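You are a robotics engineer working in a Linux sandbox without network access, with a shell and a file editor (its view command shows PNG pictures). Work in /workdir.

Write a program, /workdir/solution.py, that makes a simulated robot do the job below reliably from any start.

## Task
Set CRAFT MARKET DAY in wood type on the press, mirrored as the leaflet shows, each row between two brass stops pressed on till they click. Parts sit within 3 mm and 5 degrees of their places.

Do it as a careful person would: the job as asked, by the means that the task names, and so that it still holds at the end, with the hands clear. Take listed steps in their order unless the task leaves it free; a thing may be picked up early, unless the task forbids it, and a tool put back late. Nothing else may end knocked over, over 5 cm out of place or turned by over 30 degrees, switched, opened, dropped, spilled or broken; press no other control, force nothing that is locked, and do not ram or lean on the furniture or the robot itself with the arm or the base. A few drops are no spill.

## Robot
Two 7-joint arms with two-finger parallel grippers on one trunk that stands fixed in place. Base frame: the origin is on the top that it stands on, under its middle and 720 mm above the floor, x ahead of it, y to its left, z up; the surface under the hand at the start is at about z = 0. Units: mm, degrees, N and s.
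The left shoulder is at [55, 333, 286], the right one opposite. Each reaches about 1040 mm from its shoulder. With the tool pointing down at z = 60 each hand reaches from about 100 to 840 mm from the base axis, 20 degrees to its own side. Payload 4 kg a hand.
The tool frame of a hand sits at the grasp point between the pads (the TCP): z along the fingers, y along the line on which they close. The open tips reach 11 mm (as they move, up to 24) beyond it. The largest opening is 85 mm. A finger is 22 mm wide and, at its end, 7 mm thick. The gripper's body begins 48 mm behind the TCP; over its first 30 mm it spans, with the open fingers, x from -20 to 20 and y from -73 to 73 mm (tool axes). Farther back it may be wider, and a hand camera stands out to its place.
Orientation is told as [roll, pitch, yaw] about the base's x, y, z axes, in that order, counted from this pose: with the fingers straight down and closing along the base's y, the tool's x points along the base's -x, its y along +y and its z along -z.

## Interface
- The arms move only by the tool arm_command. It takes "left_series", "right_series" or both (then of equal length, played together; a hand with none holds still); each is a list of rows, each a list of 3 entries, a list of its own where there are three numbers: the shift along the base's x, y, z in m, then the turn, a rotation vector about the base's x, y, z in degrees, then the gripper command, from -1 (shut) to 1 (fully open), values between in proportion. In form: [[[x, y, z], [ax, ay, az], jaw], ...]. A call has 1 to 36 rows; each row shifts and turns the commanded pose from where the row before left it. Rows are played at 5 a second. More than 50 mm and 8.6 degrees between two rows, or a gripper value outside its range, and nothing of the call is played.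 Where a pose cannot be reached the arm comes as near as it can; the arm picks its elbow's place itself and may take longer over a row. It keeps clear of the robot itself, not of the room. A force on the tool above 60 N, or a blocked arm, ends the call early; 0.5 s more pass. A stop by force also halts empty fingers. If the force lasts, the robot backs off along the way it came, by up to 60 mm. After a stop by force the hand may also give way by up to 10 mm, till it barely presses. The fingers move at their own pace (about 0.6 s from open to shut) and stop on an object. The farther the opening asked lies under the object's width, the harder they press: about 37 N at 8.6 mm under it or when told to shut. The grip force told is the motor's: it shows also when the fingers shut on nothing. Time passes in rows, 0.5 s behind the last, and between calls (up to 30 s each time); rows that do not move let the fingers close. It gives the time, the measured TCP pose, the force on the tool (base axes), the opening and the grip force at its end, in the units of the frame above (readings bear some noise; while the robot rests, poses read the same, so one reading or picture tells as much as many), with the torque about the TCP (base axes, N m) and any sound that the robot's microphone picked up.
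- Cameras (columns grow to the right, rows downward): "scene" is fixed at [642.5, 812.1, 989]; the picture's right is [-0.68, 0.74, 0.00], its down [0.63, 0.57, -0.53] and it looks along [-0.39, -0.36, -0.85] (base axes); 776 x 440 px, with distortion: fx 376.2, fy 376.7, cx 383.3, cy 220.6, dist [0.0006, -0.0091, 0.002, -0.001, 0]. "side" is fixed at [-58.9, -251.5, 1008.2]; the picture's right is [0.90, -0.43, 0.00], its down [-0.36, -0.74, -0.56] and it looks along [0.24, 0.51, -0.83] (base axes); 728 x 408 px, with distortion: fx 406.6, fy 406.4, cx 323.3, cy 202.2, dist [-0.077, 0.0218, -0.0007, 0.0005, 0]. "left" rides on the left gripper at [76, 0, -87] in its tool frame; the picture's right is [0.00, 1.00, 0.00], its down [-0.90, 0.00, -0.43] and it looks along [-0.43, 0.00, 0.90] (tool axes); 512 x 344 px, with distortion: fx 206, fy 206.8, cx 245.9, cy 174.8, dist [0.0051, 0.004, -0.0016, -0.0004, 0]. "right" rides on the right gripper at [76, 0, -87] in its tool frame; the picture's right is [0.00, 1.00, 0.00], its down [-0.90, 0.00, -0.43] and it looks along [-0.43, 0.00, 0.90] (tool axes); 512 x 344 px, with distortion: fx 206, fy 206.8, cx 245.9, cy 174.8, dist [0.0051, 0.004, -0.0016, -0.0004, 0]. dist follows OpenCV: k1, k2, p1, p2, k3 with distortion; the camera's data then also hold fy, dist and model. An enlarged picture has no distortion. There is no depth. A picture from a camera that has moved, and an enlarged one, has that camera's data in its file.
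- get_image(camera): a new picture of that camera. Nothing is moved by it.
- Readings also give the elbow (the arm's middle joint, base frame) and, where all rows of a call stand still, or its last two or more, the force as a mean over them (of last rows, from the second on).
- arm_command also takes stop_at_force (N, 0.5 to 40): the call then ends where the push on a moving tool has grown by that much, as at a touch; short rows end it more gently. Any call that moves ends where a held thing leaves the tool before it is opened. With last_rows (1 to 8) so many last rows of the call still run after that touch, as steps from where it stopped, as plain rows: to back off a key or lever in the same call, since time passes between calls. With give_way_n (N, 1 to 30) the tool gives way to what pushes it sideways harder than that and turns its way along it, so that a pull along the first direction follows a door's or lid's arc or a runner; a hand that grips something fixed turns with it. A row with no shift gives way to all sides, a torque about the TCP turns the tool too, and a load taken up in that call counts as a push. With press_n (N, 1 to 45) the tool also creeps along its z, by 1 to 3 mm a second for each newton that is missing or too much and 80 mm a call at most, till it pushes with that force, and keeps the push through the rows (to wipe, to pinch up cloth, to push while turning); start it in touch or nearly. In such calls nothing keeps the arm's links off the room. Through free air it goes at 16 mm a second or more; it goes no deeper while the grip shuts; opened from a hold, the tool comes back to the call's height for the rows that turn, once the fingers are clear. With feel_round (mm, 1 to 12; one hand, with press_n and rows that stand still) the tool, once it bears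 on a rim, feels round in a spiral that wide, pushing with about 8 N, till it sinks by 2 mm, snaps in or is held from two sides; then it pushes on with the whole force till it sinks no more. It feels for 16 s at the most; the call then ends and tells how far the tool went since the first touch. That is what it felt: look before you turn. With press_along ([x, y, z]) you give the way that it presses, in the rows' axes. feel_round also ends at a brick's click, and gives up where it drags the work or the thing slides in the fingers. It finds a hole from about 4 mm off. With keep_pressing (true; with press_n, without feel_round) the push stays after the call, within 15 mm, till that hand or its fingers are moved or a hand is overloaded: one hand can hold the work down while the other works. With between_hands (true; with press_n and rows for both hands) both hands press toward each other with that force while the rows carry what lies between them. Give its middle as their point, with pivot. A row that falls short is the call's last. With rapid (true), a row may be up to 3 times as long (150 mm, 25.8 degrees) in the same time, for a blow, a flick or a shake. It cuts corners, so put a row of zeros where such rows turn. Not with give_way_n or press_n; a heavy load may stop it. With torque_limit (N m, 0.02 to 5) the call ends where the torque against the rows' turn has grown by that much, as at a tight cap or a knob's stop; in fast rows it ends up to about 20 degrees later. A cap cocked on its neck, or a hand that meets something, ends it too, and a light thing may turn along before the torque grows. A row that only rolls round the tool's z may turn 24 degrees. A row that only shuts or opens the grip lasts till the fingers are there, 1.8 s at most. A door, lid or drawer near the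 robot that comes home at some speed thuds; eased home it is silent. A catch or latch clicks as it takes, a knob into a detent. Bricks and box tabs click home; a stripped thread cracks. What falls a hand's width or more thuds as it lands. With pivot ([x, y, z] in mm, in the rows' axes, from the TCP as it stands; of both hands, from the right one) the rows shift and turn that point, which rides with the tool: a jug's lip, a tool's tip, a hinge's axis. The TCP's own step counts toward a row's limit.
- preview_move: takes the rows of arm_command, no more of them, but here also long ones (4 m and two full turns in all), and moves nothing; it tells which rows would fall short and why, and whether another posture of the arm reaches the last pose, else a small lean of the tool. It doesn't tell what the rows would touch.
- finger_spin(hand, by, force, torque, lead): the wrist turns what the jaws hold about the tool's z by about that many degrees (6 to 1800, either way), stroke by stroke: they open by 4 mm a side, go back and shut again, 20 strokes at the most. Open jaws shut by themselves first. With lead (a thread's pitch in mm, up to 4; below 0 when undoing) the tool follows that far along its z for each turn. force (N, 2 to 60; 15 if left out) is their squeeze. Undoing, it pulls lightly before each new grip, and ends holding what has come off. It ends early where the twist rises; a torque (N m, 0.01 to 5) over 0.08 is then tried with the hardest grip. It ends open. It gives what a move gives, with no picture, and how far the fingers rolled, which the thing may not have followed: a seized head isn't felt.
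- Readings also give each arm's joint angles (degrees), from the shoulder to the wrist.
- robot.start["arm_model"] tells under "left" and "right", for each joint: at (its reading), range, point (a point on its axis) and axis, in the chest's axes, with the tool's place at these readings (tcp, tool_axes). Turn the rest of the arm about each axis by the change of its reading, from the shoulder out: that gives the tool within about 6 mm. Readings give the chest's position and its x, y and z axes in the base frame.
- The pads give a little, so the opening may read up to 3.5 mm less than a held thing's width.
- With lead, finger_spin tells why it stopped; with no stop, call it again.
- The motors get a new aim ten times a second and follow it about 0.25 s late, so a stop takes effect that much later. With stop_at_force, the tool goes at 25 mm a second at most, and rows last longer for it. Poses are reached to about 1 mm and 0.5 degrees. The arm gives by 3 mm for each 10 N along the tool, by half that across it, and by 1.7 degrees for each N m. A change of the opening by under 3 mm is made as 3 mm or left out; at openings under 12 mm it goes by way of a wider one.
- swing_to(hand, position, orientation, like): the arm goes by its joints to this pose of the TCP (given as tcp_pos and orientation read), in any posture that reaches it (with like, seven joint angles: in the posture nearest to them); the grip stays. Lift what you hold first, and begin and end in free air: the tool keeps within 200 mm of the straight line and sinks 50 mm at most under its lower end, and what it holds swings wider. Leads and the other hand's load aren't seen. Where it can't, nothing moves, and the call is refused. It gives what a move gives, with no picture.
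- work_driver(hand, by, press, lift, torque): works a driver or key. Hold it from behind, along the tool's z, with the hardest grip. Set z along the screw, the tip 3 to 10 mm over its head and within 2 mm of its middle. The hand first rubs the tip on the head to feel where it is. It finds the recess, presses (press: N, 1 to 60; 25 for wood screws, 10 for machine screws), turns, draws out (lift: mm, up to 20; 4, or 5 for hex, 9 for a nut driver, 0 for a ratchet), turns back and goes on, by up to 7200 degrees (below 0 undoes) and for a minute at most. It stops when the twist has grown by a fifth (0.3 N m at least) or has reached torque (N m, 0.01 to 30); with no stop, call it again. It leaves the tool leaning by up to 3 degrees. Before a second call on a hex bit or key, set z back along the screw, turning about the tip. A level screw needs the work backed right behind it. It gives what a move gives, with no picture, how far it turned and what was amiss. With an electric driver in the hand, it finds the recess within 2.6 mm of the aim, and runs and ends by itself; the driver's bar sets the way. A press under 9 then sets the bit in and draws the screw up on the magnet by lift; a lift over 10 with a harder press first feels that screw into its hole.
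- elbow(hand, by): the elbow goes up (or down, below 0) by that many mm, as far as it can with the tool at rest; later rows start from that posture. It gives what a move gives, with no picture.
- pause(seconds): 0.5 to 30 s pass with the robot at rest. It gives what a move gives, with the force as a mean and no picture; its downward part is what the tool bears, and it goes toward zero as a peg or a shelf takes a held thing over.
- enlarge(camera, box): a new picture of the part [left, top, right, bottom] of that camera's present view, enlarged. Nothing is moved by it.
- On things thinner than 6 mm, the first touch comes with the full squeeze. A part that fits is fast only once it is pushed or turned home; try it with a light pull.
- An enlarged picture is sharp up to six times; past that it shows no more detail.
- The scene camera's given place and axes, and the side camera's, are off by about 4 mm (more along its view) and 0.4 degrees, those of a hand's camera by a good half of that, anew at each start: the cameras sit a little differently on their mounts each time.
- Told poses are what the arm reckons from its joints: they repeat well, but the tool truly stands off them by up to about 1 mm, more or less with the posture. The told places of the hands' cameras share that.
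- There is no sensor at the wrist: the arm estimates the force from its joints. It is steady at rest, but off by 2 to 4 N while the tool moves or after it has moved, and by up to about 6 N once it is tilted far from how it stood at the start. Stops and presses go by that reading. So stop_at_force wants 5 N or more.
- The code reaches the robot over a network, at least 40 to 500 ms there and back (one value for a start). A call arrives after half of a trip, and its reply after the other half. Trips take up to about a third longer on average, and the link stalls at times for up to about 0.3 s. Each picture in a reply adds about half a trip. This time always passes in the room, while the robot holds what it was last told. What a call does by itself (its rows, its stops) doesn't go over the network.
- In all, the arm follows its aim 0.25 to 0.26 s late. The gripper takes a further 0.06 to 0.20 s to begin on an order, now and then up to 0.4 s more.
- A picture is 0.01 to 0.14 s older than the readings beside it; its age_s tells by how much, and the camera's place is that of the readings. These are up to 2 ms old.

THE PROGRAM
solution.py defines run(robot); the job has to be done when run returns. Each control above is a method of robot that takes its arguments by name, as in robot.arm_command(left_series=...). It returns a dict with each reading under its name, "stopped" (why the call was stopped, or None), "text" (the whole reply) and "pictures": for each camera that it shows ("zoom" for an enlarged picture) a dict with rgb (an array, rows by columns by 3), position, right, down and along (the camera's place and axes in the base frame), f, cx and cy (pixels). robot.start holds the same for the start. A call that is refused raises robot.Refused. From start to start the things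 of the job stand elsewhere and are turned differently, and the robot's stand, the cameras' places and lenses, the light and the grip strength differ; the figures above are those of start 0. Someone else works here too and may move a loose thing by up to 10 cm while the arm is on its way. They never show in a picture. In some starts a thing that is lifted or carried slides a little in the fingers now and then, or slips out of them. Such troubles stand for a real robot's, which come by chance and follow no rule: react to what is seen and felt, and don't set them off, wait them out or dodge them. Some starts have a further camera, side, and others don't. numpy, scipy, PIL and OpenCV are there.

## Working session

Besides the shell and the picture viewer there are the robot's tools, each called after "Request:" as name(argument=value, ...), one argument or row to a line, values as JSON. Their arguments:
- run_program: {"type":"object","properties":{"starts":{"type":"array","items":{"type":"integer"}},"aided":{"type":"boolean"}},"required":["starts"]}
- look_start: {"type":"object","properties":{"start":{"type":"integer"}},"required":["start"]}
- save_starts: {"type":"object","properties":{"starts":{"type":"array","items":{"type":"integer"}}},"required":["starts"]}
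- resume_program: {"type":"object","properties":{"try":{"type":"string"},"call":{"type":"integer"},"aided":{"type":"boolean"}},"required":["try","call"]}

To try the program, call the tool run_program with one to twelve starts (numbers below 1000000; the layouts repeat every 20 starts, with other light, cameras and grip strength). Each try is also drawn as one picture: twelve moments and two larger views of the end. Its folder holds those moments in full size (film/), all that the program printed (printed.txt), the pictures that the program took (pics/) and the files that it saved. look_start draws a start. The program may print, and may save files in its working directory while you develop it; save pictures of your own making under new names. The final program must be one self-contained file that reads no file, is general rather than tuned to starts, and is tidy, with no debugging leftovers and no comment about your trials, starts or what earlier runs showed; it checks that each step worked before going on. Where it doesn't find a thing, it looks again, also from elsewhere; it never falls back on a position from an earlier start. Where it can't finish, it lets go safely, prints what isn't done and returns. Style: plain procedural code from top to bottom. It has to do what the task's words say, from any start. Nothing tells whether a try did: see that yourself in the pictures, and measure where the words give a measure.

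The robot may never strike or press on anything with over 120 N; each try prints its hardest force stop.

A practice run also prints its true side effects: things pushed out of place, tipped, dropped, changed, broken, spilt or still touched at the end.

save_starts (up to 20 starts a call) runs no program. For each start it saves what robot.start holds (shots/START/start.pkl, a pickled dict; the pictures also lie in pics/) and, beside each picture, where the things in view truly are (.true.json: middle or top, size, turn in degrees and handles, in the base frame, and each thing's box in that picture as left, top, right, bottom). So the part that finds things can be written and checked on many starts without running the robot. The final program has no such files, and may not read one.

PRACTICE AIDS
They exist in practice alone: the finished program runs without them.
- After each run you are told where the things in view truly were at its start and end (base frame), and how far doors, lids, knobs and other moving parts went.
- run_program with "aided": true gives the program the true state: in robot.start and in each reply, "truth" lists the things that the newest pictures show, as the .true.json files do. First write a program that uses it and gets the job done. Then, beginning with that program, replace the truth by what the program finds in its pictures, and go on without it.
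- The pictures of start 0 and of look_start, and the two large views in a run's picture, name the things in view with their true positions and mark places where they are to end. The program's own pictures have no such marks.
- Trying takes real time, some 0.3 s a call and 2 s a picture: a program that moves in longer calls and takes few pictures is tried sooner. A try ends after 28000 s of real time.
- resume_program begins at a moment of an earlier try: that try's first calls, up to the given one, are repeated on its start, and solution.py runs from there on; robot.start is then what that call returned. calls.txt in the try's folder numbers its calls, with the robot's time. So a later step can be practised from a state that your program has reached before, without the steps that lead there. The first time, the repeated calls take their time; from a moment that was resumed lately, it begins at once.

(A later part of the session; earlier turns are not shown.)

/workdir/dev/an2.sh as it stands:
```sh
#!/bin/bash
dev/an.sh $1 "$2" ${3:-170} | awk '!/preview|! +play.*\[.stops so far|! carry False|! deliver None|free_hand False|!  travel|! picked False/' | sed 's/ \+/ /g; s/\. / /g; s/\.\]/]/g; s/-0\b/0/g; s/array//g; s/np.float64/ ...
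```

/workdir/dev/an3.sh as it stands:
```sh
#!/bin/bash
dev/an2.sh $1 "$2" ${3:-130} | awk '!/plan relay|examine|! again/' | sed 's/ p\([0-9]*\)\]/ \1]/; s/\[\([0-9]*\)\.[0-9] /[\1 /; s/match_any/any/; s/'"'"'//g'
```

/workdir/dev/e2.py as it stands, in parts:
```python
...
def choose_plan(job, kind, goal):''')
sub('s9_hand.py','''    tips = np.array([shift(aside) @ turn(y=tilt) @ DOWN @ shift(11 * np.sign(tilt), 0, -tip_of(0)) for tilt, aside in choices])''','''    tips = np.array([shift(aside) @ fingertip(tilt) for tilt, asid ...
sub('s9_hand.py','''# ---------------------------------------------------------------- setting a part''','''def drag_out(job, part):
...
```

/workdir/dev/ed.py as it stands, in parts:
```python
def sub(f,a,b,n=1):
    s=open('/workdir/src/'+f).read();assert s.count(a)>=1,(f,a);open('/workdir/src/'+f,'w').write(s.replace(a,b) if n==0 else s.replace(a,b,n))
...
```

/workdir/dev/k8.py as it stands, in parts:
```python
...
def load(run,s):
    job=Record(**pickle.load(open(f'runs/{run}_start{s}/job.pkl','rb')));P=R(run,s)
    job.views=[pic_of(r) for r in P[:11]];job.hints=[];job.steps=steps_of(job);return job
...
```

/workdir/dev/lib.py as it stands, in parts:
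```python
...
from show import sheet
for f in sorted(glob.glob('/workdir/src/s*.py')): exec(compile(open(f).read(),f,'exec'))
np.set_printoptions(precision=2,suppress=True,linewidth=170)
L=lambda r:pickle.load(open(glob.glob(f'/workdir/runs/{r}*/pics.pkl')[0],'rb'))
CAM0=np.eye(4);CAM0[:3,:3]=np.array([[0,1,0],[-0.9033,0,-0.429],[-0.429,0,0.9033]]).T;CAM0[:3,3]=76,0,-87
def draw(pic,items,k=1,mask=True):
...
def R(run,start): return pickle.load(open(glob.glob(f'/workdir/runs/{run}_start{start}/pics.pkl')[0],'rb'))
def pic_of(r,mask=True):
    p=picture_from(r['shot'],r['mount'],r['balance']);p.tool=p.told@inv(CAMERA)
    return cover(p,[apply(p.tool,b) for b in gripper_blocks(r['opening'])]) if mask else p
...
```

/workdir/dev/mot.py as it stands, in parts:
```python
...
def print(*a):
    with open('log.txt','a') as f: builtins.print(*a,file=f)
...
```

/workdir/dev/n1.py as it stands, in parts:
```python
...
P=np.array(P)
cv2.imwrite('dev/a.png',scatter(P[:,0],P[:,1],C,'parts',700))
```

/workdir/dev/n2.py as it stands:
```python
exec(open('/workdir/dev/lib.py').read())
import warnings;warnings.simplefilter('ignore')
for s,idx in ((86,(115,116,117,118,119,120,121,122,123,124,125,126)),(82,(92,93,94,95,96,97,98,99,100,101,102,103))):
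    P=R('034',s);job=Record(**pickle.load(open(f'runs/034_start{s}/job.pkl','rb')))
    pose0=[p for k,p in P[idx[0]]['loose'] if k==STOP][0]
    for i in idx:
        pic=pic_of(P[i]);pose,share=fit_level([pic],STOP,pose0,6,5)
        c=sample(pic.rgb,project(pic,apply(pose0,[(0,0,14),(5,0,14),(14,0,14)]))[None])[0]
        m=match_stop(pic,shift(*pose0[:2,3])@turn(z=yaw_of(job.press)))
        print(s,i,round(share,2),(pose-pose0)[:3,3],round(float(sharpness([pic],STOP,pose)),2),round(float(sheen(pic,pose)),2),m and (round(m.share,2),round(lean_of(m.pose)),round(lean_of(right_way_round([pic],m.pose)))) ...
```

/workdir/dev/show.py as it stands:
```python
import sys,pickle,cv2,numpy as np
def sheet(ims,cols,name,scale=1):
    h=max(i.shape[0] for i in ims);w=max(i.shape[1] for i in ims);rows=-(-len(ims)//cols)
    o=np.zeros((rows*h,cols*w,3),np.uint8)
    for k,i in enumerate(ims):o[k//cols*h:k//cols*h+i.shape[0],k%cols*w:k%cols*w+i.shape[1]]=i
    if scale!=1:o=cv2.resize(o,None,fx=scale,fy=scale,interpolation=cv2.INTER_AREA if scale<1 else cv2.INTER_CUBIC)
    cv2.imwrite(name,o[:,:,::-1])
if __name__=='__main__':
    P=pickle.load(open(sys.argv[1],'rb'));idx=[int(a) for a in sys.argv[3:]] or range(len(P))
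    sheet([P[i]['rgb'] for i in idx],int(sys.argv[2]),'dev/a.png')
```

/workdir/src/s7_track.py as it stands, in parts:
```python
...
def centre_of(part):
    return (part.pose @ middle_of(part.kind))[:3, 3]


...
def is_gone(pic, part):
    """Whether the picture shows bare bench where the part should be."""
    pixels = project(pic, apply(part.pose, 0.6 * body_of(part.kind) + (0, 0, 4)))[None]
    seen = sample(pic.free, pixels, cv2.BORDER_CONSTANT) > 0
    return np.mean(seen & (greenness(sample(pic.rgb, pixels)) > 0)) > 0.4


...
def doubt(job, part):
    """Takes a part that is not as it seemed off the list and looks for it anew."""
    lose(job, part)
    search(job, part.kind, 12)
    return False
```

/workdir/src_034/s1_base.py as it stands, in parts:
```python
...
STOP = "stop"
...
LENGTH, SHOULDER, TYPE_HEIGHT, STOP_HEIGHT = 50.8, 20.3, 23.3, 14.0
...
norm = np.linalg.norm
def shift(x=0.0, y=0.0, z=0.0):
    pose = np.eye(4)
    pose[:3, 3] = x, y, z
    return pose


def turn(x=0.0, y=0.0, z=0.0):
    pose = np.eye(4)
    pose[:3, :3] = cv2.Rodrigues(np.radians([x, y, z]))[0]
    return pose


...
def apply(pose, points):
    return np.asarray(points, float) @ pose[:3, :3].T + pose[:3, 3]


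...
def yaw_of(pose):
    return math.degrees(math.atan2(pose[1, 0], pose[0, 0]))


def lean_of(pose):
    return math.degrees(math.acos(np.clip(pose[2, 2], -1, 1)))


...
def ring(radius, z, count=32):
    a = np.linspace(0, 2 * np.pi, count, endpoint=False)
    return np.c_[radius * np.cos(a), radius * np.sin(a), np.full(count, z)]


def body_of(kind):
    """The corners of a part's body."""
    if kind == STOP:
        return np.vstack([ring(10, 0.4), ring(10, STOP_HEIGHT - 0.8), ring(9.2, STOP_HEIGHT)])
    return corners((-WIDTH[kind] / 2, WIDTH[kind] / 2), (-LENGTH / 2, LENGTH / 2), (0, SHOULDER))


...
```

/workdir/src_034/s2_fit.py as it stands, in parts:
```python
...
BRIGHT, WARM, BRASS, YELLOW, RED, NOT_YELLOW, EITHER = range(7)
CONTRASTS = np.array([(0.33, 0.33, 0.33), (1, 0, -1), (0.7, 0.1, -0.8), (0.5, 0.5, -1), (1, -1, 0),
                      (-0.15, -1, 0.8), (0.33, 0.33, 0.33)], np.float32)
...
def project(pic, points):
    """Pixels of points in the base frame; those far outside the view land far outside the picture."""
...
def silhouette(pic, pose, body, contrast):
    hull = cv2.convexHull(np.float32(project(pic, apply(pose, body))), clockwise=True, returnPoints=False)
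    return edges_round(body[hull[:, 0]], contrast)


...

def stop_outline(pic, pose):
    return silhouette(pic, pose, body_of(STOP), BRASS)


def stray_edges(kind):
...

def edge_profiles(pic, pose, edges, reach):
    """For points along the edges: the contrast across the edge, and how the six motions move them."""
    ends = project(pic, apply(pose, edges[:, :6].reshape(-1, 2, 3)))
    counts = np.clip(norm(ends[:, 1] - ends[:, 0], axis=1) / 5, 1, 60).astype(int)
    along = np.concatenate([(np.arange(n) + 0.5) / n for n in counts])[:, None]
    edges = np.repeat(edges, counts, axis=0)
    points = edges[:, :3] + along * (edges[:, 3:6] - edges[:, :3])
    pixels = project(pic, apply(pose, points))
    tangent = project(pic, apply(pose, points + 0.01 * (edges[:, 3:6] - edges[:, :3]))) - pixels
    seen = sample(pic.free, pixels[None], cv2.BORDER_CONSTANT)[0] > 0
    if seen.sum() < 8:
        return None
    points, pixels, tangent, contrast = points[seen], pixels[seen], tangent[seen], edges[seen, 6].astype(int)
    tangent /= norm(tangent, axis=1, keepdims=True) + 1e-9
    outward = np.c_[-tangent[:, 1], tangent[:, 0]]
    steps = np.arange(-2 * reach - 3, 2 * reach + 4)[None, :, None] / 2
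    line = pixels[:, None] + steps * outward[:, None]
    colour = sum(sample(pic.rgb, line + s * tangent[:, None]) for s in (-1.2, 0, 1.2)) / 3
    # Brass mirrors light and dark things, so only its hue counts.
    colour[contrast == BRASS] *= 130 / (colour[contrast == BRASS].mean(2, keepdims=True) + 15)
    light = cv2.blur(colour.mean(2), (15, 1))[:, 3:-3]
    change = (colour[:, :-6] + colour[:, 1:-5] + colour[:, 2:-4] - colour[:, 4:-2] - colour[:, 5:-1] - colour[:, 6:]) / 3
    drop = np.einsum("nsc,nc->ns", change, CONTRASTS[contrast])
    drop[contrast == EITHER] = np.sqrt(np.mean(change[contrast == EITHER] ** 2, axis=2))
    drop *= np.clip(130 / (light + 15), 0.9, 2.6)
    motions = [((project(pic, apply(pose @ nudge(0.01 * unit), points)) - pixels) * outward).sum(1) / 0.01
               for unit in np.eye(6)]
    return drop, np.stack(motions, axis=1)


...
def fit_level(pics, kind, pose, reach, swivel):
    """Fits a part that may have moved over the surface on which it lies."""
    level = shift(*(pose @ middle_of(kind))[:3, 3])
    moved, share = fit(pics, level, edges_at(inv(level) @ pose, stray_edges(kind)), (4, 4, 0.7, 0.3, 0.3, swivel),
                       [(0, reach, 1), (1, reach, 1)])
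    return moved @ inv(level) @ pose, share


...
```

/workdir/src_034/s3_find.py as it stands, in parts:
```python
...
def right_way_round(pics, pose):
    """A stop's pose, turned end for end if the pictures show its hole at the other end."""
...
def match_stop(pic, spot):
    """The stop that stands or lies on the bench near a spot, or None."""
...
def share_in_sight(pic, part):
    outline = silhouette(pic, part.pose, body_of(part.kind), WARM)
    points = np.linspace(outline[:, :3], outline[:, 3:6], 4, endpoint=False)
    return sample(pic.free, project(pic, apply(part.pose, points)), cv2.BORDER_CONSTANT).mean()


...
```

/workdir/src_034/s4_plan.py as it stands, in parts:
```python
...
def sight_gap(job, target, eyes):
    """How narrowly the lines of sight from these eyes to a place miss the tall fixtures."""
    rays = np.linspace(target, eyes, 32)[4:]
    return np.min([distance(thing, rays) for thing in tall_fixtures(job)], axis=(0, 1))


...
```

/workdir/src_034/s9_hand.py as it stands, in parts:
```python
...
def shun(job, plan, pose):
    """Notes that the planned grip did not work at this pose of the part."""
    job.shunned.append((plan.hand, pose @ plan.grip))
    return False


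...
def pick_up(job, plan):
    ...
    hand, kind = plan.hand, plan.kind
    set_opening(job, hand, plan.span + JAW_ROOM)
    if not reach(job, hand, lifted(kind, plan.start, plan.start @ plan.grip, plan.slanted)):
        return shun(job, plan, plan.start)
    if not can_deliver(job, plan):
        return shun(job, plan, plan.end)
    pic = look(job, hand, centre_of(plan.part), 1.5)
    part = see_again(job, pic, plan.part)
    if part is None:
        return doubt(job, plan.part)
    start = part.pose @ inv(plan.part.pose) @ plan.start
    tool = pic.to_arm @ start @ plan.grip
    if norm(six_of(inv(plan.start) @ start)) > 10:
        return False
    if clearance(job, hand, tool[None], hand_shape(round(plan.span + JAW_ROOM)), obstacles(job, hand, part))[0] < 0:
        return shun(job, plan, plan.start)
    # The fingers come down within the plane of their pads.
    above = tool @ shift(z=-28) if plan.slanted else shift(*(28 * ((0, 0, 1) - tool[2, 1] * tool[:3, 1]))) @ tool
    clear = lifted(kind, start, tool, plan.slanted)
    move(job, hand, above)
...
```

```bash
cd /workdir && python3 - <<'E'
exec(open('dev/ed.py').read())
sub('s2_fit.py','''    # Brass mirrors light and dark things, so only its hue counts.
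    colour[contrast == BRASS] *= 130 / (colour[contrast == BRASS].mean(2, keepdims=True) + 15)
    light = cv2.blur(colour.mean(2), (15, 1))[:, 3:-3]
    change = (colour[:, :-6] + colour[:, 1:-5] + colour[:, 2:-4] - colour[:, 4:-2] - colour[:, 5:-1] - colour[:, 6:]) / 3
    drop = np.einsum("nsc,nc->ns", change, CONTRASTS[contrast])
''','''    # Brass mirrors light and dark things, so only its hue counts, unless it mirrors a lamp and looks white.
    brass = contrast == BRASS
    glare = np.clip(colour[brass, :, :2].min(2) - 205, 0, 45)
    colour[brass] *= 130 / (colour[brass].mean(2, keepdims=True) + 15)
    light = cv2.blur(colour.mean(2), (15, 1))[:, 3:-3]
    change = fall_along(colour)
    drop = np.einsum("nsc,nc->ns", change, CONTRASTS[contrast])
    drop[brass] = np.maximum(drop[brass], fall_along(glare))
''')
sub('s2_fit.py','''def edge_profiles(''','''def fall_along(lines):
    """How much the values fall at each place along lines of samples."""
    return (lines[:, :-6] + lines[:, 1:-5] + lines[:, 2:-4] - lines[:, 4:-2] - lines[:, 5:-1] - lines[:, 6:]) / 3


def edge_profiles(''')
sub('s9_hand.py','''    if part is None:
        return doubt(job, plan.part)
''','''    if part is None:
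        shun(job, plan, plan.start)
        return doubt(job, plan.part)
''')
E
python3 dev/n2.py | cut -c1-70
```

```text
86 115 0.62 [ 0.49 -0.48 -0.08] 0.44 0.99 (0.62, 0, 0) [[255, 254, 256
86 116 0.76 [-0.12 -1.06 -0.02] 0.53 0.79 (0.76, 0, 0) [[255, 254, 256
86 117 0.62 [-1.4  -2.81 -0.04] 0.43 0.76 None [[253, 254, 222], [252,
86 118 0.59 [-0.08 -0.4  -0.07] 0.47 0.99 None [[254, 254, 255], [253,
86 119 1.0 [-0.48 -1.52 -0.1 ] 0.73 0.95 (1.0, 0, 0) [[255, 254, 256],
86 120 0.68 [-0.36 -1.11 -0.08] 0.58 0.92 (0.68, 0, 0) [[136, 95, 36],
86 121 0.53 [-0.09 -0.28 -0.06] 0.45 0.99 None [[255, 254, 256], [255,
86 122 0.82 [ 0.18 -1.1   0.  ] 0.55 0.78 (0.82, 0, 0) [[255, 254, 256
86 123 0.65 [-0.98 -2.67 -0.07] 0.51 0.9 (0.65, 0, 0) [[254, 254, 256]
86 124 0.76 [ 0.19 -0.16 -0.29] 0.55 0.77 (0.76, 0, 0) [[255, 254, 216
86 125 1.0 [ 0.4  -0.83 -0.18] 0.6 0.99 (1.0, 0, 0) [[254, 253, 255], 
86 126 0.94 [ 1.18 -1.22 -0.05] 0.62 0.7 (0.94, 0, 0) [[255, 246, 133]
82 92 0.47 [-0.48 -1.12 -0.04] 0.4 0.98 None [[248, 249, 266], [248, 2
82 93 0.76 [-1.07  0.5  -0.07] 0.54 0.96 (0.85, 0, 0) [[248, 248, 265]
82 94 0.97 [ 0.02 -0.11 -0.16] 0.59 0.95 (0.97, 0, 0) [[248, 248, 215]
82 95 0.59 [-0.87 -0.95 -0.05] 0.48 0.98 None [[248, 250, 267], [249, 
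82 96 0.65 [ 0.42 -1.22 -0.04] 0.57 0.92 (0.62, 0, 0) [[247, 250, 159]
82 97 0.62 [-0.68 -1.06 -0.07] 0.48 0.98 (0.62, 0, 0) [[247, 250, 266]
82 98 1.0 [ 0.58 -0.28 -0.05] 0.76 0.77 (1.0, 0, 0) [[235, 184, 82], [
82 99 0.47 [-0.18 -0.88 -0.04] 0.4 0.98 None [[249, 250, 265], [248, 2
82 100 0.59 [-0.35 -1.47 -0.02] 0.44 0.91 None [[249, 250, 267], [249,
82 101 0.97 [ 0.73 -0.37 -0.16] 0.58 0.95 (0.97, 0, 0) [[248, 249, 238
82 102 0.79 [ 0.96 -0.4  -0.1 ] 0.6 0.91 (0.82, 0, 0) [[232, 179, 83],
82 103 0.47 [-0.24 -0.97 -0.03] 0.41 0.98 None [[249, 250, 266], [248,
```

```bash
cd /workdir && for s in 96 98 80 81 85 93; do echo == $s; dev/an3.sh 034 $s 120 | head -40; done; grep -l leant runs/034*/log.txt
```

```text
== 96
== runs/034_start96
 # C of CRAFT
[296 32] ! play left [-251 -125 85 -8 0 0] [1.3, 2.5, 0.3] 8.4 [stopped in row 5 (left hand): the
[522 48] !any [C] [216 -395 22] [45, 46, 47] None
[590 53] !any [C] [533 213 22] [50, 51, 52] None
[827 73] !any [C] [375 -21 22] [70, 71, 72] None
[916 80] ! play left [42 59 86 -1 0 0] [1.5, 0.7, -1.3] 0.0 [stopped in row 17 (left hand): the held thin
[953 84] !any [C] [-11 34 22] [81, 82, 83] (C, ([361.1, -22.8, 33.4]), 10, 0.94)
[953 84] !stray C [-12 32 22 -2 10 29] lean 10 low 19.7
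 # R of CRAFT
[1031 92] ! slid [0.63 0.58 0 0.26 0.39 0.08] in hand [-3.54 0.34 14.18 0.1 10.31 0.35]
 # A of CRAFT
[1060 96] ! slid [0.02 0.96 0 0.46 0.17 0.07] in hand [-1.77 0.58 3.79 0.67 0.52 0.02]
 # F of CRAFT
[1094 100] ! sight failed
[1094 102] ! sight failed
[1094 104] ! sight failed
[1094 106] ! sight failed
[1094 106] ! free_hand True [-39 70 86 0 -10 0]
 # left stop of DAY
[1792 173] END
== 98
== runs/034_start98
 # F of CRAFT
[469 59] !any [F] [6 -405 22] [56, 57, 58] None
 # T of MARKET
 # left stop of DAY
[1024 131] END
== 80
== runs/034_start80
 # A of DAY
[746 75] ! seat_letter False
 # Y of DAY
[819 80] ! doubt Y
 # left stop of DAY
[1104 108] END
== 81
== runs/034_start81
[106 15] !any [stop, stop] [162 -14 22] [12, 13, 14] None
[132 18] !any [stop, stop] [162 -8 22] [15, 16, 17] None
[148 23] !any [stop] [-160 121 22] [20, 21, 22] None
 # A of CRAFT
[348 46] ! play left [-1 72 89 0 20 0] [-1.4, 1.3, 1.1] 32.0 [stopped in row 15 (left hand): the held thi
[378 50] !any [A] [-48 81 22] [47, 48, 49] (A, ([311.8, 347.1, 30.8]), 3, 0.79)
[378 50] !stray A [-47 71 20 -3 -1 0] lean 3 low 18.0
[449 53] ! doubt A
 # A of MARKET
[616 71] ! play right [255 -131 87 -7 -10 0] [0.4, 0.6, -2.0] 6.4 [stopped in row 4 (right hand):
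 # T of MARKET
[813 93] ! slid [1.68 -1 0 0.1 0.21 0.16] in hand [-4.88 -1.57 4.62 0.01 31.67 0.06]
[817 93] ! seat_letter False
[818 95] ! slid [1.07 0.54 0 0.06 0.3 0.16] in hand [-9.06 0.39 15.01 0.1 40.94 0.12]
[818 95] ! free_hand True [-104 1 88 1 -51 0]
 # A of DAY
 # left stop of MARKET
[1059 124] ! play left [-209 -24 90 -129 12 0] [0.3, 0.1, 1.7] 0.0 [stopped in row 11 (left hand): t
[1065 125] !stray stop [-215 5 14 0 -180 0] lean 180 low 0.1
[1071 125] !swing {hand: left, position: [336.6306721652119, 659.2751105411605, 310.0], like: [-50.0, 0, 0, 1
[1101 127] !stray stop [-284 -7 10 -92 -52 -92] lean 90 low 0.2
 # left stop of DAY
[1276 148] END
== 85
== runs/034_start85
 # A of MARKET
 # E of MARKET
[642 64] ! play right [160 80 88 -5 9 0] [0.5, 1.1, 1.3] 6.0 [stopped in row 8 (right hand): the hel
 # A of DAY
 # left stop of DAY
[1163 111] END
== 93
== runs/034_start93
 # M of MARKET
[475 52] ! doubt M
 # R of MARKET
[583 64] ! slid [1.86 0.07 0 0.18 0.56 0.23] in hand [1.75 0.17 4.02 0.04 -2.84 0.12]
 # A of DAY
 # left stop of DAY
[1024 112] END
```

```bash
cd /workdir && cat > dev/n3.py <<'E'
exec(open('/workdir/dev/lib.py').read())
ims=[]
for s,idx in ((86,(115,116,117,123,124)),(82,(92,93,96,99,100))):
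    P=R('034',s)
    pose0=[p for k,p in P[idx[0]]['loose'] if k==STOP][0]
    for i in idx:
        pic=pic_of(P[i]);pose,share=fit_level([pic],STOP,pose0,6,5)
        c=project(pic,apply(pose,(0,0,7)));k=4
        im=draw(pic,[(pose,stop_outline(pic,pose),(255,0,0))],k=k,mask=False)
        x,y=np.int32(c*k);im=im[max(y-150,0):y+150,max(x-150,0):x+150].copy();im=cv2.resize(im,(300,300))
        cv2.putText(im,f'{s}/{i} {share:.2f}',(5,20),0,.6,(255,255,0),2);ims.append(im)
sheet(ims,5,'dev/a.png')
E
python3 dev/n3.py
```

```text
(no output)
```

View /workdir/dev/a.png

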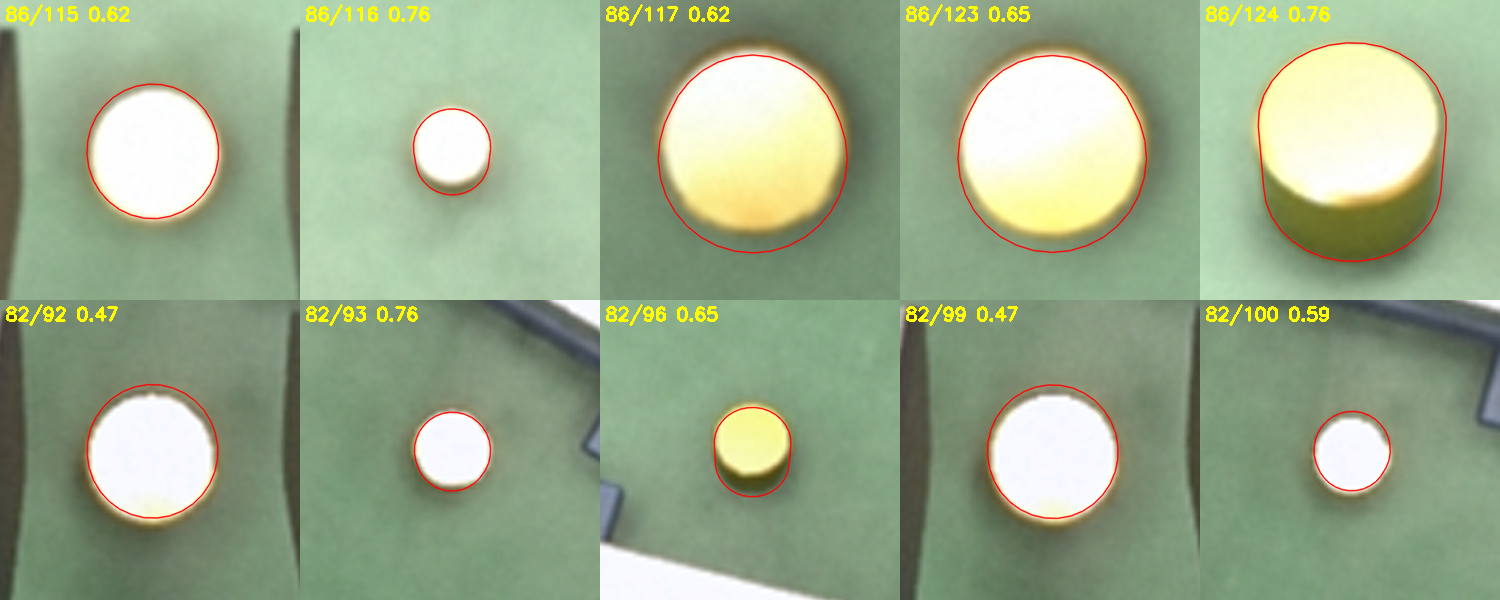

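```bash
cd /workdir && python3 - <<'E'
exec(open('dev/ed.py').read())
sub('s2_fit.py','''    glare = np.clip(colour[brass, :, :2].min(2) - 205, 0, 45)
''','''    glare = np.clip(colour[brass, :, :2].min(2) - 195, 0, 50)
''')
sub('s2_fit.py','''    drop[brass] = np.maximum(drop[brass], fall_along(glare))
''','''    drop[brass] = np.maximum(drop[brass], fall_along(np.maximum(colour[brass] @ CONTRASTS[BRASS], glare)))
''')
sub('s2_fit.py','''def stop_outline(pic, pose):
    return silhouette(pic, pose, body_of(STOP), BRASS)
''','''def stop_outline(pic, pose):
    """The rounded rim mirrors the bench, which makes a stop look a little smaller than it is."""
    return silhouette(pic, pose, np.vstack([ring(9.9, 0.4), ring(9.6, STOP_HEIGHT - 0.5)]), BRASS)
''')
E
python3 dev/n2.py | cut -c1-60
cat > dev/n4.py <<'E'
import sys,glob
SRC=sys.argv[1]
exec(open('/workdir/dev/lib.py').read().replace('/workdir/src/','/workdir/'+SRC+'/'))
import warnings;warnings.simplefilter('ignore')
out={}
for d in sorted(glob.glob('runs/034_*'))+sorted(glob.glob('runs/022_*')):
    P=pickle.load(open(d+'/pics.pkl','rb'));job=Record(**pickle.load(open(d+'/job.pkl','rb')))
    for i,r in enumerate(P[:135]):
        if i<6: continue
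        pic=pic_of(r);loose=r['loose'] if i>12 else [(p.kind,p.pose) for p in job.loose]
        for n,(k,pose) in enumerate(loose):
            if k!=STOP or lean_of(pose)>5 or pose[2,3]>3: continue
            part=Record(kind=k,pose=pose);rg=norm((pic.pose-pose)[:3,3])
            if rg>380 or share_in_sight(pic,part)<0.9 or is_gone(pic,part) or sight_gap(job,centre_of(part),pic.pose[:3,3])<10: continue
            m=match_stop(pic,shift(*pose[:2,3])@turn(z=yaw_of(job.press)))
            out[(d,i,n)]=(rg,m and (m.share,lean_of(m.pose),(m.pose-pose)[:3,3],lean_of(right_way_round([pic],m.pose))))
pickle.dump(out,open(f'dev/n4_{SRC}.pkl','wb'))
for lo,hi in((0,160),(160,260),(260,380)):
    v=[m for rg,m in out.values() if lo<rg<=hi];f=[m for m in v if m]
    print(SRC,lo,hi,len(v),'found',len(f),'share',np.percentile([m[0] for m in f],(5,25,50)),'lying',sum(m[1]>45 for m in f),'flipped',sum(m[3]>135 for m in f),'off',np.percentile([norm(m[2][:2]) for m in f],(50,90,99)))
E
(python3 dev/n4.py src_034 & python3 dev/n4.py src; wait)
```

```text
86 115 1.0 [ 0.21 -1.07 -0.25] 0.48 0.99 (1.0, 0, 0) [[255, 
86 116 0.85 [-0.44 -1.12  0.03] 0.5 0.77 (0.85, 0, 0) [[255,
86 117 0.85 [ 0.38 -2.26  0.12] 0.43 0.94 (0.85, 0, 0) [[253
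86 118 1.0 [ 0.19 -1.07 -0.24] 0.47 0.99 (1.0, 0, 0) [[254, 
86 119 1.0 [-0.67 -1.32 -0.03] 0.63 0.95 (1.0, 0, 0) [[255, 
86 120 0.76 [-0.48 -0.8  -0.04] 0.61 0.9 (0.76, 0, 0) [[136,
86 121 0.82 [ 0.24 -1.43 -0.15] 0.39 0.99 (0.79, 0, 0) [[255
86 122 0.82 [-0.22 -1.12  0.04] 0.5 0.76 (0.82, 0, 0) [[255,
86 123 0.79 [ 0.56 -2.44  0.1 ] 0.37 0.94 None [[254, 254, 2
86 124 0.92 [-0.16 -0.43 -0.17] 0.54 0.76 (0.92, 0, 0) [[255
86 125 1.0 [ 0.28 -1.05 -0.18] 0.53 0.99 (1.0, 0, 0) [[254, 
86 126 0.97 [ 1.25 -1.53  0.01] 0.61 0.69 (0.97, 0, 0) [[255
82 92 0.88 [-0.96  1.15  0.08] 0.4 0.98 (0.88, 0, 0) [[248, 
82 93 0.76 [-0.96  0.49 -0.05] 0.46 0.96 (0.76, 0, 0) [[248,
82 94 0.76 [ 0.17 -0.15  0.05] 0.4 0.94 (0.76, 0, 0) [[248, 
82 95 0.85 [-0.74  0.6   0.01] 0.38 0.98 None [[248, 250, 26
82 96 0.97 [-0.5   1.2   0.05] 0.62 0.67 (0.97, 0, 0) [[247,
82 97 0.85 [-0.97  0.49  0.07] 0.38 0.98 None [[247, 250, 26
82 98 1.0 [ 0.72 -0.36 -0.01] 0.76 0.75 (1.0, 0, 0) [[235, 1
82 99 0.79 [-0.82  1.21  0.07] 0.36 0.98 None [[249, 250, 26
82 100 0.76 [-1.19  0.1  -0.05] 0.42 0.95 (0.76, 0, 0) [[249
82 101 0.85 [ 0.75 -0.42  0.05] 0.4 0.95 (0.85, 0, 0) [[248,
82 102 0.71 [ 0.71 -1.15 -0.  ] 0.57 0.84 (0.71, 0, 0) [[232
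82 103 0.85 [-0.43  1.3   0.07] 0.36 0.98 None [[249, 250, 2Traceback (most recent call last):
  File "/workdir/dev/n4.py", line 20, in <module>
    print(SRC,lo,hi,len(v),'found',len(f),'share',np.percentile([m[0] for m in f],(5,25,50)),'lying',sum(m[1]>45 for m in f),'flipped',sum(m[3]>135 for m in f),'off',np.percentile([norm(m[2][:2]) for m in f],(50,90,99)))
                                                  ~~~~~~~~~~~~~^^^^^^^^^^^^^^^^^^^^^^^^^^^^^
    return _quantile_unchecked(
        a, q, axis, out, overwrite_input, method, keepdims, weights)
    return _ureduce(a,
                    func=_quantile_ureduce_func,
    ...<5 lines>...
                    overwrite_input=overwrite_input,
                    method=method)
    r = func(a, **kwargs)
    result = _quantile(arr,
                       quantiles=q,
    ...<2 lines>...
                       out=out,
                       weights=wgt)
    slices_having_nans = np.isnan(arr[-1, ...])
                                  ~~~^^^^^^^^^
IndexError: index -1 is out of bounds for axis 0 with size 0
Traceback (most recent call last):
  File "/workdir/dev/n4.py", line 20, in <module>
    print(SRC,lo,hi,len(v),'found',len(f),'share',np.percentile([m[0] for m in f],(5,25,50)),'lying',sum(m[1]>45 for m in f),'flipped',sum(m[3]>135 for m in f),'off',np.percentile([norm(m[2][:2]) for m in f],(50,90,99)))
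                                                  ~~~~~~~~~~~~~^^^^^^^^^^^^^^^^^^^^^^^^^^^^^
IndexError: index -1 is out of bounds for axis 0 with size 0
```

```bash
cd /workdir && python3 - <<'E'
import pickle,numpy as np
from numpy.linalg import norm
np.set_printoptions(precision=2,suppress=True)
for SRC in('src_034','src'):
  out=pickle.load(open(f'dev/n4_{SRC}.pkl','rb'));print(len(out),min(v[0] for v in out.values()))
  for lo,hi in((0,185),(185,260),(260,380)):
    v=[m for rg,m in out.values() if lo<rg<=hi];f=[m for m in v if m]
    print(SRC,lo,hi,len(v),'found',len(f),'share',np.percentile([m[0] for m in f],(5,25,50)),'lying',sum(m[1]>45 for m in f),'flipped',sum(m[3]>135 for m in f),'off',np.percentile([norm(m[2][:2]) for m in f],(50,90,99)))
a,b=(pickle.load(open(f'dev/n4_{SRC}.pkl','rb')) for SRC in('src_034','src'))
print([(k[0][5:],k[1],round(a[k][0]),bool(a[k][1])) for k in b if not b[k][1]])
E
```

```text
578 175.79763473191827
src_034 0 185 9 found 9 share [0.74 0.89 0.94] lying 0 flipped 3 off [1.32 1.7  1.92]
src_034 185 260 257 found 204 share [0.79 0.89 0.94] lying 0 flipped 13 off [1.06 2.05 2.91]
src_034 260 380 312 found 156 share [0.87 0.97 1.  ] lying 0 flipped 0 off [1.25 2.54 3.03]
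578 175.79763473191827
src 0 185 9 found 8 share [0.87 0.94 0.95] lying 0 flipped 2 off [1.11 1.67 1.81]
src 185 260 257 found 233 share [0.75 0.85 0.91] lying 0 flipped 13 off [1.15 2.01 2.9 ]
src 260 380 312 found 250 share [0.8  0.93 0.97] lying 0 flipped 0 off [1.16 2.42 3.13]
[('034_start80', 37, 290, False), ('034_start81', 6, 372, False), ('034_start81', 15, 210, False), ('034_start81', 119, 206, True), ('034_start82', 12, 343, False), ('034_start82', 55, 309, False), ('034_start82', 95, 208, False), ('034_start82', 97, 206, False), ('034_start82', 99, 208, False), ('034_start82', 103, 208, False), ('034_start82', 105, 208, False), ('034_start82', 109, 208, False), ('034_start82', 111, 209, False), ('034_start82', 115, 207, False), ('034_start82', 122, 208, False), ('034_start82', 126, 208, False), ('034_start82', 132, 208, False), ('034_start82', 134, 208, False), ('034_start85', 39, 329, False), ('034_start85', 41, 328, False), ('034_start86', 8, 334, False), ('034_start86', 19, 305, True), ('034_start86', 74, 358, False), ('034_start86', 76, 358, False), ('034_start86', 80, 315, False), ('034_start86', 84, 282, False), ('034_start86', 94, 346, False), ('034_start86', 96, 347, False), ('034_start93', 44, 304, False), ('034_start93', 44, 357, False), ('034_start93', 46, 304, False), ('034_start93', 48, 276, False), ('034_start93', 50, 277, False), ('034_start93', 65, 292, False), ('034_start96', 116, 256, False), ('034_start96', 118, 252, False), ('034_start98', 19, 217, False), ('034_start98', 19, 211, False), ('034_start98', 39, 307, False), ('034_start98', 41, 304, False), ('034_start98', 43, 338, False), ('022_start50', 10, 364, False), ('022_start50', 12, 262, False), ('022_start50', 33, 298, False), ('022_start50', 35, 296, False), ('022_start50', 37, 271,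 False), ('022_start50', 39, 269, False), ('022_start51', 33, 319, False), ('022_start51', 35, 317, False), ('022_start51', 53, 305, False), ('022_start54', 11, 187, True), ('022_start54', 35, 339, False), ('022_start54', 51, 347, False), ('022_start54', 53, 348, False), ('022_start54', 59, 273, False), ('022_start54', 61, 271, False), ('022_start55', 6, 349, True), ('022_start55', 7, 363, True), ('022_start55', 9, 355, False), ('022_start55', 16, 337, False), ('022_start55', 88, 268, False), ('022_start55', 88, 285, False), ('022_start55', 104, 285, False), ('022_start55', 118, 207, False), ('022_start55', 121, 204, False), ('022_start56', 11, 270, False), ('022_start56', 14, 337, False), ('022_start57', 6, 356, False), ('022_start57', 7, 351, False), ('022_start57', 19, 184, True), ('022_start57', 82, 363, False), ('022_start58', 19, 329, False), ('022_start58', 26, 308, False), ('022_start58', 28, 308, False), ('022_start58', 30, 343, False), ('022_start58', 32, 341, False), ('022_start58', 36, 346, False), ('022_start58', 119, 195, True), ('022_start59', 8, 312, False), ('022_start59', 31, 379, False), ('022_start59', 37, 306, False), ('022_start59', 41, 284, False), ('022_start59', 43, 283, False), ('022_start59', 65, 271, False), ('022_start59', 67, 268, False), ('022_start59', 92, 210, False), ('022_start59', 105, 208, False)]
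```

```bash
cd /workdir && cat > dev/n5.py <<'E'
exec(open('/workdir/dev/lib.py').read())
b=pickle.load(open('dev/n4_src.pkl','rb'));ims=[];C={}
for (d,i,n),(rg,m) in b.items():
    if m and m[3]>135:
        if d not in C: C={d:pickle.load(open(d+'/pics.pkl','rb'))};job=Record(**pickle.load(open(d+'/job.pkl','rb')))
        r=C[d][i];loose=r['loose'] if i>12 else [(p.kind,p.pose) for p in job.loose];pose=loose[n][1];pic=pic_of(r)
        c=project(pic,apply(pose,(0,0,7)));k=3;im=np.pad(draw(pic,[],k=k,mask=False),((150,150),(150,150),(0,0)))
        x,y=np.int32(c*k)+150;im=im[y-130:y+130,x-130:x+130].copy()
        cv2.putText(im,f'{d[5:]}/{i}',(5,20),0,.6,(255,255,0),2);ims.append(im)
sheet(ims,5,'dev/a.png')
E
python3 dev/n5.py
```

```text
(no output)
```

View /workdir/dev/a.png

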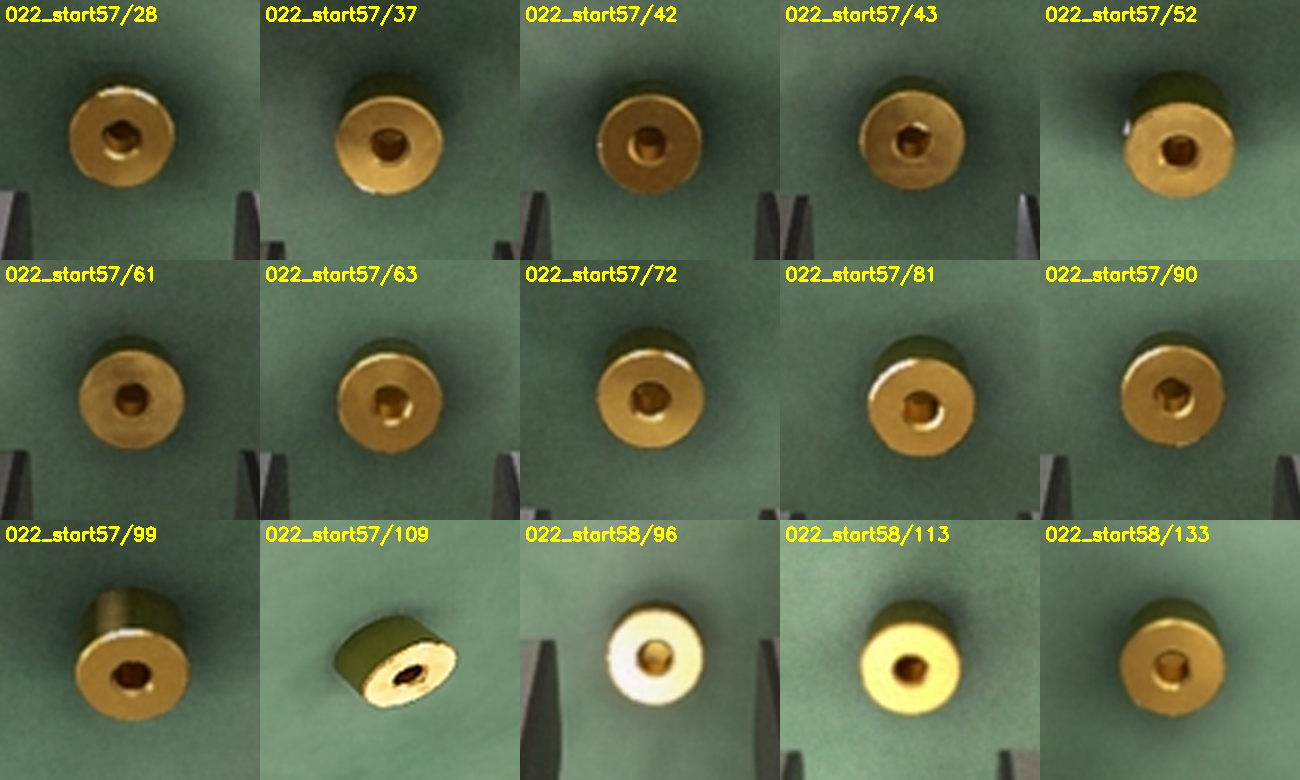

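```bash
cd /workdir && awk '/\[ 29[0-9]/,/STEP the R/' runs/034_start96/log.txt | grep -v "travel\|elbow" | cut -c1-150 | head -75
```

```text
[ 290.6  245 p32]     play left {'stop_at_force': 8} [-0.94  0.97  0.16] [0.7, 1.6, -0.9] 58.5 []
[ 294.4  249 p32]   picked True 50.7 [-0.9  -0.09  0.93 -0.21 -0.13 -0.11]
[ 296.2  251 p32] !   play left [-251. -125.   85.   -8.    0.    0.] [1.3, 2.5, 0.3] 8.4 ['stopped in row 5 (left hand): the held thing left the tool
[ 300.1  254 p32] ! carry False
[ 300.1  254 p32] ! deliver None
[ 300.1  254 p32] ! free_hand False [64. 72. 86. -0.  0.  0.]
[ 315.5  265 p33]  scan [64. 72. 20.] True ['C', 'R'] 15 [[-292.0, -346.0], [-330.0, -396.0], [-170.0, -558.0], [86.0, -353.0], [84.0, -353.0], [82.0,
[ 327.7  275 p34]  scan [64. 72. 20.] True ['C', 'R'] 15 [[-292.0, -346.0], [-330.0, -396.0], [-170.0, -558.0], [86.0, -353.0], [84.0, -353.0], [82.0,
[ 351.8  293 p35]  scan [ 75. 158.  25.] True ['C', 'R'] 15 [[-292.0, -346.0], [-330.0, -396.0], [-170.0, -558.0], [86.0, -353.0], [84.0, -353.0], [82
[ 368.6  306 p36]  scan [ 0.  0. 20.] True ['C', 'R'] 15 [[-165.0, 84.0], [-292.0, -346.0], [-330.0, -396.0], [-170.0, -558.0], [86.0, -353.0], [84.0,
[ 368.6  306 p36] ! examine [-165.   84.]
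[ 383.1  316 p37]  scan [-165.   84.   22.] True ['C', 'R'] 15 [[-292.0, -346.0], [-330.0, -396.0], [-170.0, -558.0], [86.0, -353.0], [84.0, -353.0], 
[ 394.0  325 p38]  scan [ 75. 192.  25.] True ['C', 'R', 'D'] 15 [[-292.0, -346.0], [-330.0, -396.0], [-170.0, -558.0], [86.0, -353.0], [84.0, -353.0]
[ 409.1  335 p39]  scan [-75. 158.  25.] True ['C', 'R', 'D'] 15 [[-292.0, -346.0], [-330.0, -396.0], [-170.0, -558.0], [86.0, -353.0], [84.0, -353.0]
[ 415.0  340 p40]  scan [-75. 192.  25.] True ['C', 'R', 'D'] 15 [[-231.0, 352.0], [-292.0, -346.0], [-330.0, -396.0], [-170.0, -558.0], [86.0, -353.0
[ 427.5  349 p41]  scan [  90. -170.   20.] True ['C', 'R', 'D'] 15 [[230.0, -367.0], [-231.0, 352.0], [-292.0, -346.0], [-330.0, -396.0], [-170.0, -5
[ 444.4  363 p42]  scan [330. 110.  20.] True ['C', 'R'] 15 [[469.0, 39.0], [230.0, -367.0], [-231.0, 352.0], [-292.0, -346.0], [-330.0, -396.0], [-17
[ 444.4  363 p42] ! examine [463.  47.]
[ 447.1  365 p43]  scan [463.  47.  22.] True ['C'] 16 [[230.0, -367.0], [-231.0, 352.0], [-292.0, -346.0], [-330.0, -396.0], [-170.0, -558.0], [507.0
[ 447.1  365 p43] ! examine [-231.  352.]
[ 447.1  365 p43]  scan [-231.  352.   22.] False ['C'] 16 [[230.0, -367.0], [-231.0, 352.0], [-292.0, -346.0], [-330.0, -396.0], [-170.0, -558.0], [5
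[ 447.1  365 p43]  scan [-231.  352.   22.] False ['C'] 16 [[230.0, -367.0], [-231.0, 352.0], [-292.0, -346.0], [-330.0, -396.0], [-170.0, -558.0], [5
[ 447.1  365 p43]  scan [-231.  352.   22.] False ['C'] 16 [[230.0, -367.0], [-231.0, 352.0], [-292.0, -346.0], [-330.0, -396.0], [-170.0, -558.0], [5
[ 467.8  382 p44]  scan [ 330. -120.   20.] True ['C'] 16 [[216.0, -353.0], [230.0, -367.0], [-231.0, 352.0], [-292.0, -346.0], [-330.0, -396.0], [-17
[ 467.8  382 p44] ! examine [507. 157.]
[ 490.6  400 p45]  scan [507. 157.  22.] True ['C'] 16 [[531.0, 209.0], [216.0, -353.0], [230.0, -367.0], [-231.0, 352.0], [-292.0, -346.0], [-330.0, 
[ 490.6  400 p45] ! examine [ 216. -353.]
[ 507.1  413 p46]  scan [ 216. -353.   22.] True ['C'] 16 [[144.0, -391.0], [288.0, -395.0], [216.0, -395.0], [531.0, 209.0], [-231.0, 352.0], [-292.0
[ 519.0  423 p47]  scan [ 216. -395.   22.] True ['C'] 16 [[316.0, -395.0], [144.0, -391.0], [288.0, -395.0], [531.0, 209.0], [-231.0, 352.0], [-292.0
[ 522.1  426 p48]  scan [ 216. -395.   22.] True ['C'] 16 [[316.0, -395.0], [144.0, -391.0], [531.0, 209.0], [-231.0, 352.0], [-292.0, -346.0], [-330.
[ 522.1  431 p48] !match_any ['C'] [ 216. -395.   22.] [45, 46, 47] None
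[ 535.6  440 p49]  scan [ 250. -230.   20.] True ['C'] 16 [[478.0, -369.0], [156.0, -391.0], [402.0, -395.0], [316.0, -395.0], [144.0, -391.0], [531.0
[ 535.6  440 p49] ! examine [ 144. -391.]
[ 549.6  451 p50]  scan [ 144. -391.   22.] True ['C'] 16 [[198.0, -407.0], [30.0, -413.0], [478.0, -369.0], [402.0, -395.0], [316.0, -395.0], [531.0,
[ 549.6  451 p50] ! examine [531. 209.]
[ 578.7  471 p51]  scan [531. 209.  22.] True ['C'] 16 [[533.0, 213.0], [198.0, -407.0], [30.0, -413.0], [478.0, -369.0], [402.0, -395.0], [316.0, -39
[ 583.7  475 p52]  scan [533. 213.  22.] True ['C'] 16 [[537.0, 297.0], [547.0, 209.0], [198.0, -407.0], [30.0, -413.0], [478.0, -369.0], [402.0, -395
[ 590.2  480 p53]  scan [533. 213.  22.] True ['C'] 16 [[627.0, 285.0], [531.0, 207.0], [537.0, 297.0], [198.0, -407.0], [30.0, -413.0], [478.0, -369.
[ 590.2  485 p53] !match_any ['C'] [533. 213.  22.] [50, 51, 52] None
[ 612.5  503 p54]  scan [-340.   70.   20.] True ['C'] 16 [[627.0, 285.0], [531.0, 207.0], [537.0, 297.0], [198.0, -407.0], [30.0, -413.0], [478.0, -3
[ 612.5  503 p54] ! examine [  30. -413.]
[ 623.6  512 p55]  scan [  30. -413.   22.] True ['C'] 16 [[627.0, 285.0], [531.0, 207.0], [537.0, 297.0], [198.0, -407.0], [478.0, -369.0], [402.0, -
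[ 630.9  518 p56]  scan [64. 72. 20.] True ['C'] 16 [[315.0, 3.0], [627.0, 285.0], [531.0, 207.0], [537.0, 297.0], [198.0, -407.0], [478.0, -369.0], [
[ 636.3  522 p57]  scan [64. 72. 20.] True ['C'] 16 [[315.0, 3.0], [627.0, 285.0], [531.0, 207.0], [537.0, 297.0], [198.0, -407.0], [478.0, -369.0], [
[ 641.5  527 p58]  scan [ 75. 158.  25.] True ['C'] 16 [[315.0, 3.0], [627.0, 285.0], [531.0, 207.0], [537.0, 297.0], [198.0, -407.0], [478.0, -369.0]
[ 655.9  537 p59]  scan [ 0.  0. 20.] True ['C'] 16 [[315.0, 3.0], [627.0, 285.0], [531.0, 207.0], [537.0, 297.0], [198.0, -407.0], [478.0, -369.0], [
[ 655.9  537 p59] STEP the C of CRAFT
[ 671.9  549 p60]  scan [64. 72. 20.] True ['C'] 16 [[315.0, 3.0], [627.0, 285.0], [531.0, 207.0], [537.0, 297.0], [198.0, -407.0], [478.0, -369.0], [
[ 677.1  554 p61]  scan [64. 72. 20.] True ['C'] 16 [[-167.0, 104.0], [313.0, 3.0], [627.0, 285.0], [531.0, 207.0], [537.0, 297.0], [198.0, -407.0], [
[ 687.8  562 p62]  scan [ 75. 158.  25.] True ['C'] 16 [[-167.0, 104.0], [313.0, 3.0], [627.0, 285.0], [531.0, 207.0], [537.0, 297.0], [198.0, -407.0]
[ 701.4  571 p63]  scan [ 0.  0. 20.] True ['C'] 16 [[-167.0, 104.0], [313.0, 3.0], [627.0, 285.0], [531.0, 207.0], [537.0, 297.0], [198.0, -407.0], [
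[ 701.4  571 p63] ! examine [-167.  104.]
[ 714.3  580 p64]  scan [-167.  104.   22.] True ['C'] 16 [[313.0, 3.0], [627.0, 285.0], [531.0, 207.0], [537.0, 297.0], [198.0, -407.0], [478.0, -369
[ 714.3  580 p64] ! examine [313.   3.]
[ 714.3  580 p64]  scan [313.   3.  22.] False ['C'] 16 [[313.0, 3.0], [627.0, 285.0], [531.0, 207.0], [537.0, 297.0], [198.0, -407.0], [478.0, -369.0
[ 714.3  580 p64]  scan [313.   3.  22.] False ['C'] 16 [[313.0, 3.0], [627.0, 285.0], [531.0, 207.0], [537.0, 297.0], [198.0, -407.0], [478.0, -369.0
[ 714.3  580 p64]  scan [313.   3.  22.] False ['C'] 16 [[313.0, 3.0], [627.0, 285.0], [531.0, 207.0], [537.0, 297.0], [198.0, -407.0], [478.0, -369.0
[ 733.5  593 p65]  scan [ 75. 192.  25.] True ['C'] 16 [[313.0, 3.0], [627.0, 285.0], [531.0, 207.0], [537.0, 297.0], [198.0, -407.0], [478.0, -369.0]
[ 749.6  604 p66]  scan [-75. 158.  25.] True ['C'] 16 [[313.0, 3.0], [627.0, 285.0], [531.0, 207.0], [537.0, 297.0], [198.0, -407.0], [478.0, -369.0]
[ 756.4  609 p67]  scan [-75. 192.  25.] True ['C'] 16 [[313.0, 3.0], [627.0, 285.0], [531.0, 207.0], [537.0, 297.0], [198.0, -407.0], [478.0, -369.0]
[ 766.5  616 p68]  scan [  90. -170.   20.] True ['C'] 16 [[313.0, 3.0], [627.0, 285.0], [531.0, 207.0], [537.0, 297.0], [198.0, -407.0], [478.0, -369
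[ 793.0  635 p69]  scan [330. 110.  20.] True ['C'] 16 [[313.0, 3.0], [627.0, 285.0], [537.0, 297.0], [198.0, -407.0], [478.0, -369.0], [402.0, -395.0
[ 793.0  635 p69] ! examine [-231.  352.]
[ 793.0  635 p69]  scan [-231.  352.   22.] False ['C'] 16 [[313.0, 3.0], [627.0, 285.0], [537.0, 297.0], [198.0, -407.0], [478.0, -369.0], [402.0, -3
[ 793.0  635 p69]  scan [-231.  352.   22.] False ['C'] 16 [[313.0, 3.0], [627.0, 285.0], [537.0, 297.0], [198.0, -407.0], [478.0, -369.0], [402.0, -3
[ 793.0  635 p69]  scan [-231.  352.   22.] False ['C'] 16 [[313.0, 3.0], [627.0, 285.0], [537.0, 297.0], [198.0, -407.0], [478.0, -369.0], [402.0, -3
[ 813.2  650 p70]  scan [ 330. -120.   20.] True ['C'] 16 [[375.0, -21.0], [406.0, -355.0], [313.0, 3.0], [627.0, 285.0], [537.0, 297.0], [198.0, -407
[ 813.2  650 p70] ! examine [375. -21.]
[ 823.7  659 p71]  scan [375. -21.  22.] True ['C'] 16 [[295.0, 33.0], [341.0, -27.0], [375.0, -21.0], [406.0, -355.0], [313.0, 3.0], [627.0, 285.0], 
[ 825.6  661 p72]  scan [375. -21.  22.] True ['C'] 16 [[293.0, 33.0], [295.0, 33.0], [341.0, -27.0], [375.0, -21.0], [406.0, -355.0], [313.0, 3.0], [
[ 827.5  662 p73]  scan [375. -21.  22.] True ['C'] 16 [[343.0, -27.0], [293.0, 33.0], [295.0, 33.0], [341.0, -27.0], [375.0, -21.0], [406.0, -355.0],
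[ 827.5  667 p73] !match_any ['C'] [375. -21.  22.] [70, 71, 72] None
[ 827.5  667 p73] ! examine [ 198. -407.]
[ 841.0  677 p74]  scan [ 198. -407.   22.] True ['C'] 16 [[343.0, -27.0], [293.0, 33.0], [295.0, 33.0], [341.0, -27.0], [375.0, -21.0], [406.0, -355.
[ 849.8  684 p75]  scan [ 250. -230.   20.] True ['C'] 16 [[468.0, -381.0], [194.0, -383.0], [18.0, -384.0], [343.0, -27.0], [293.0, 33.0], [295.0, 33
```

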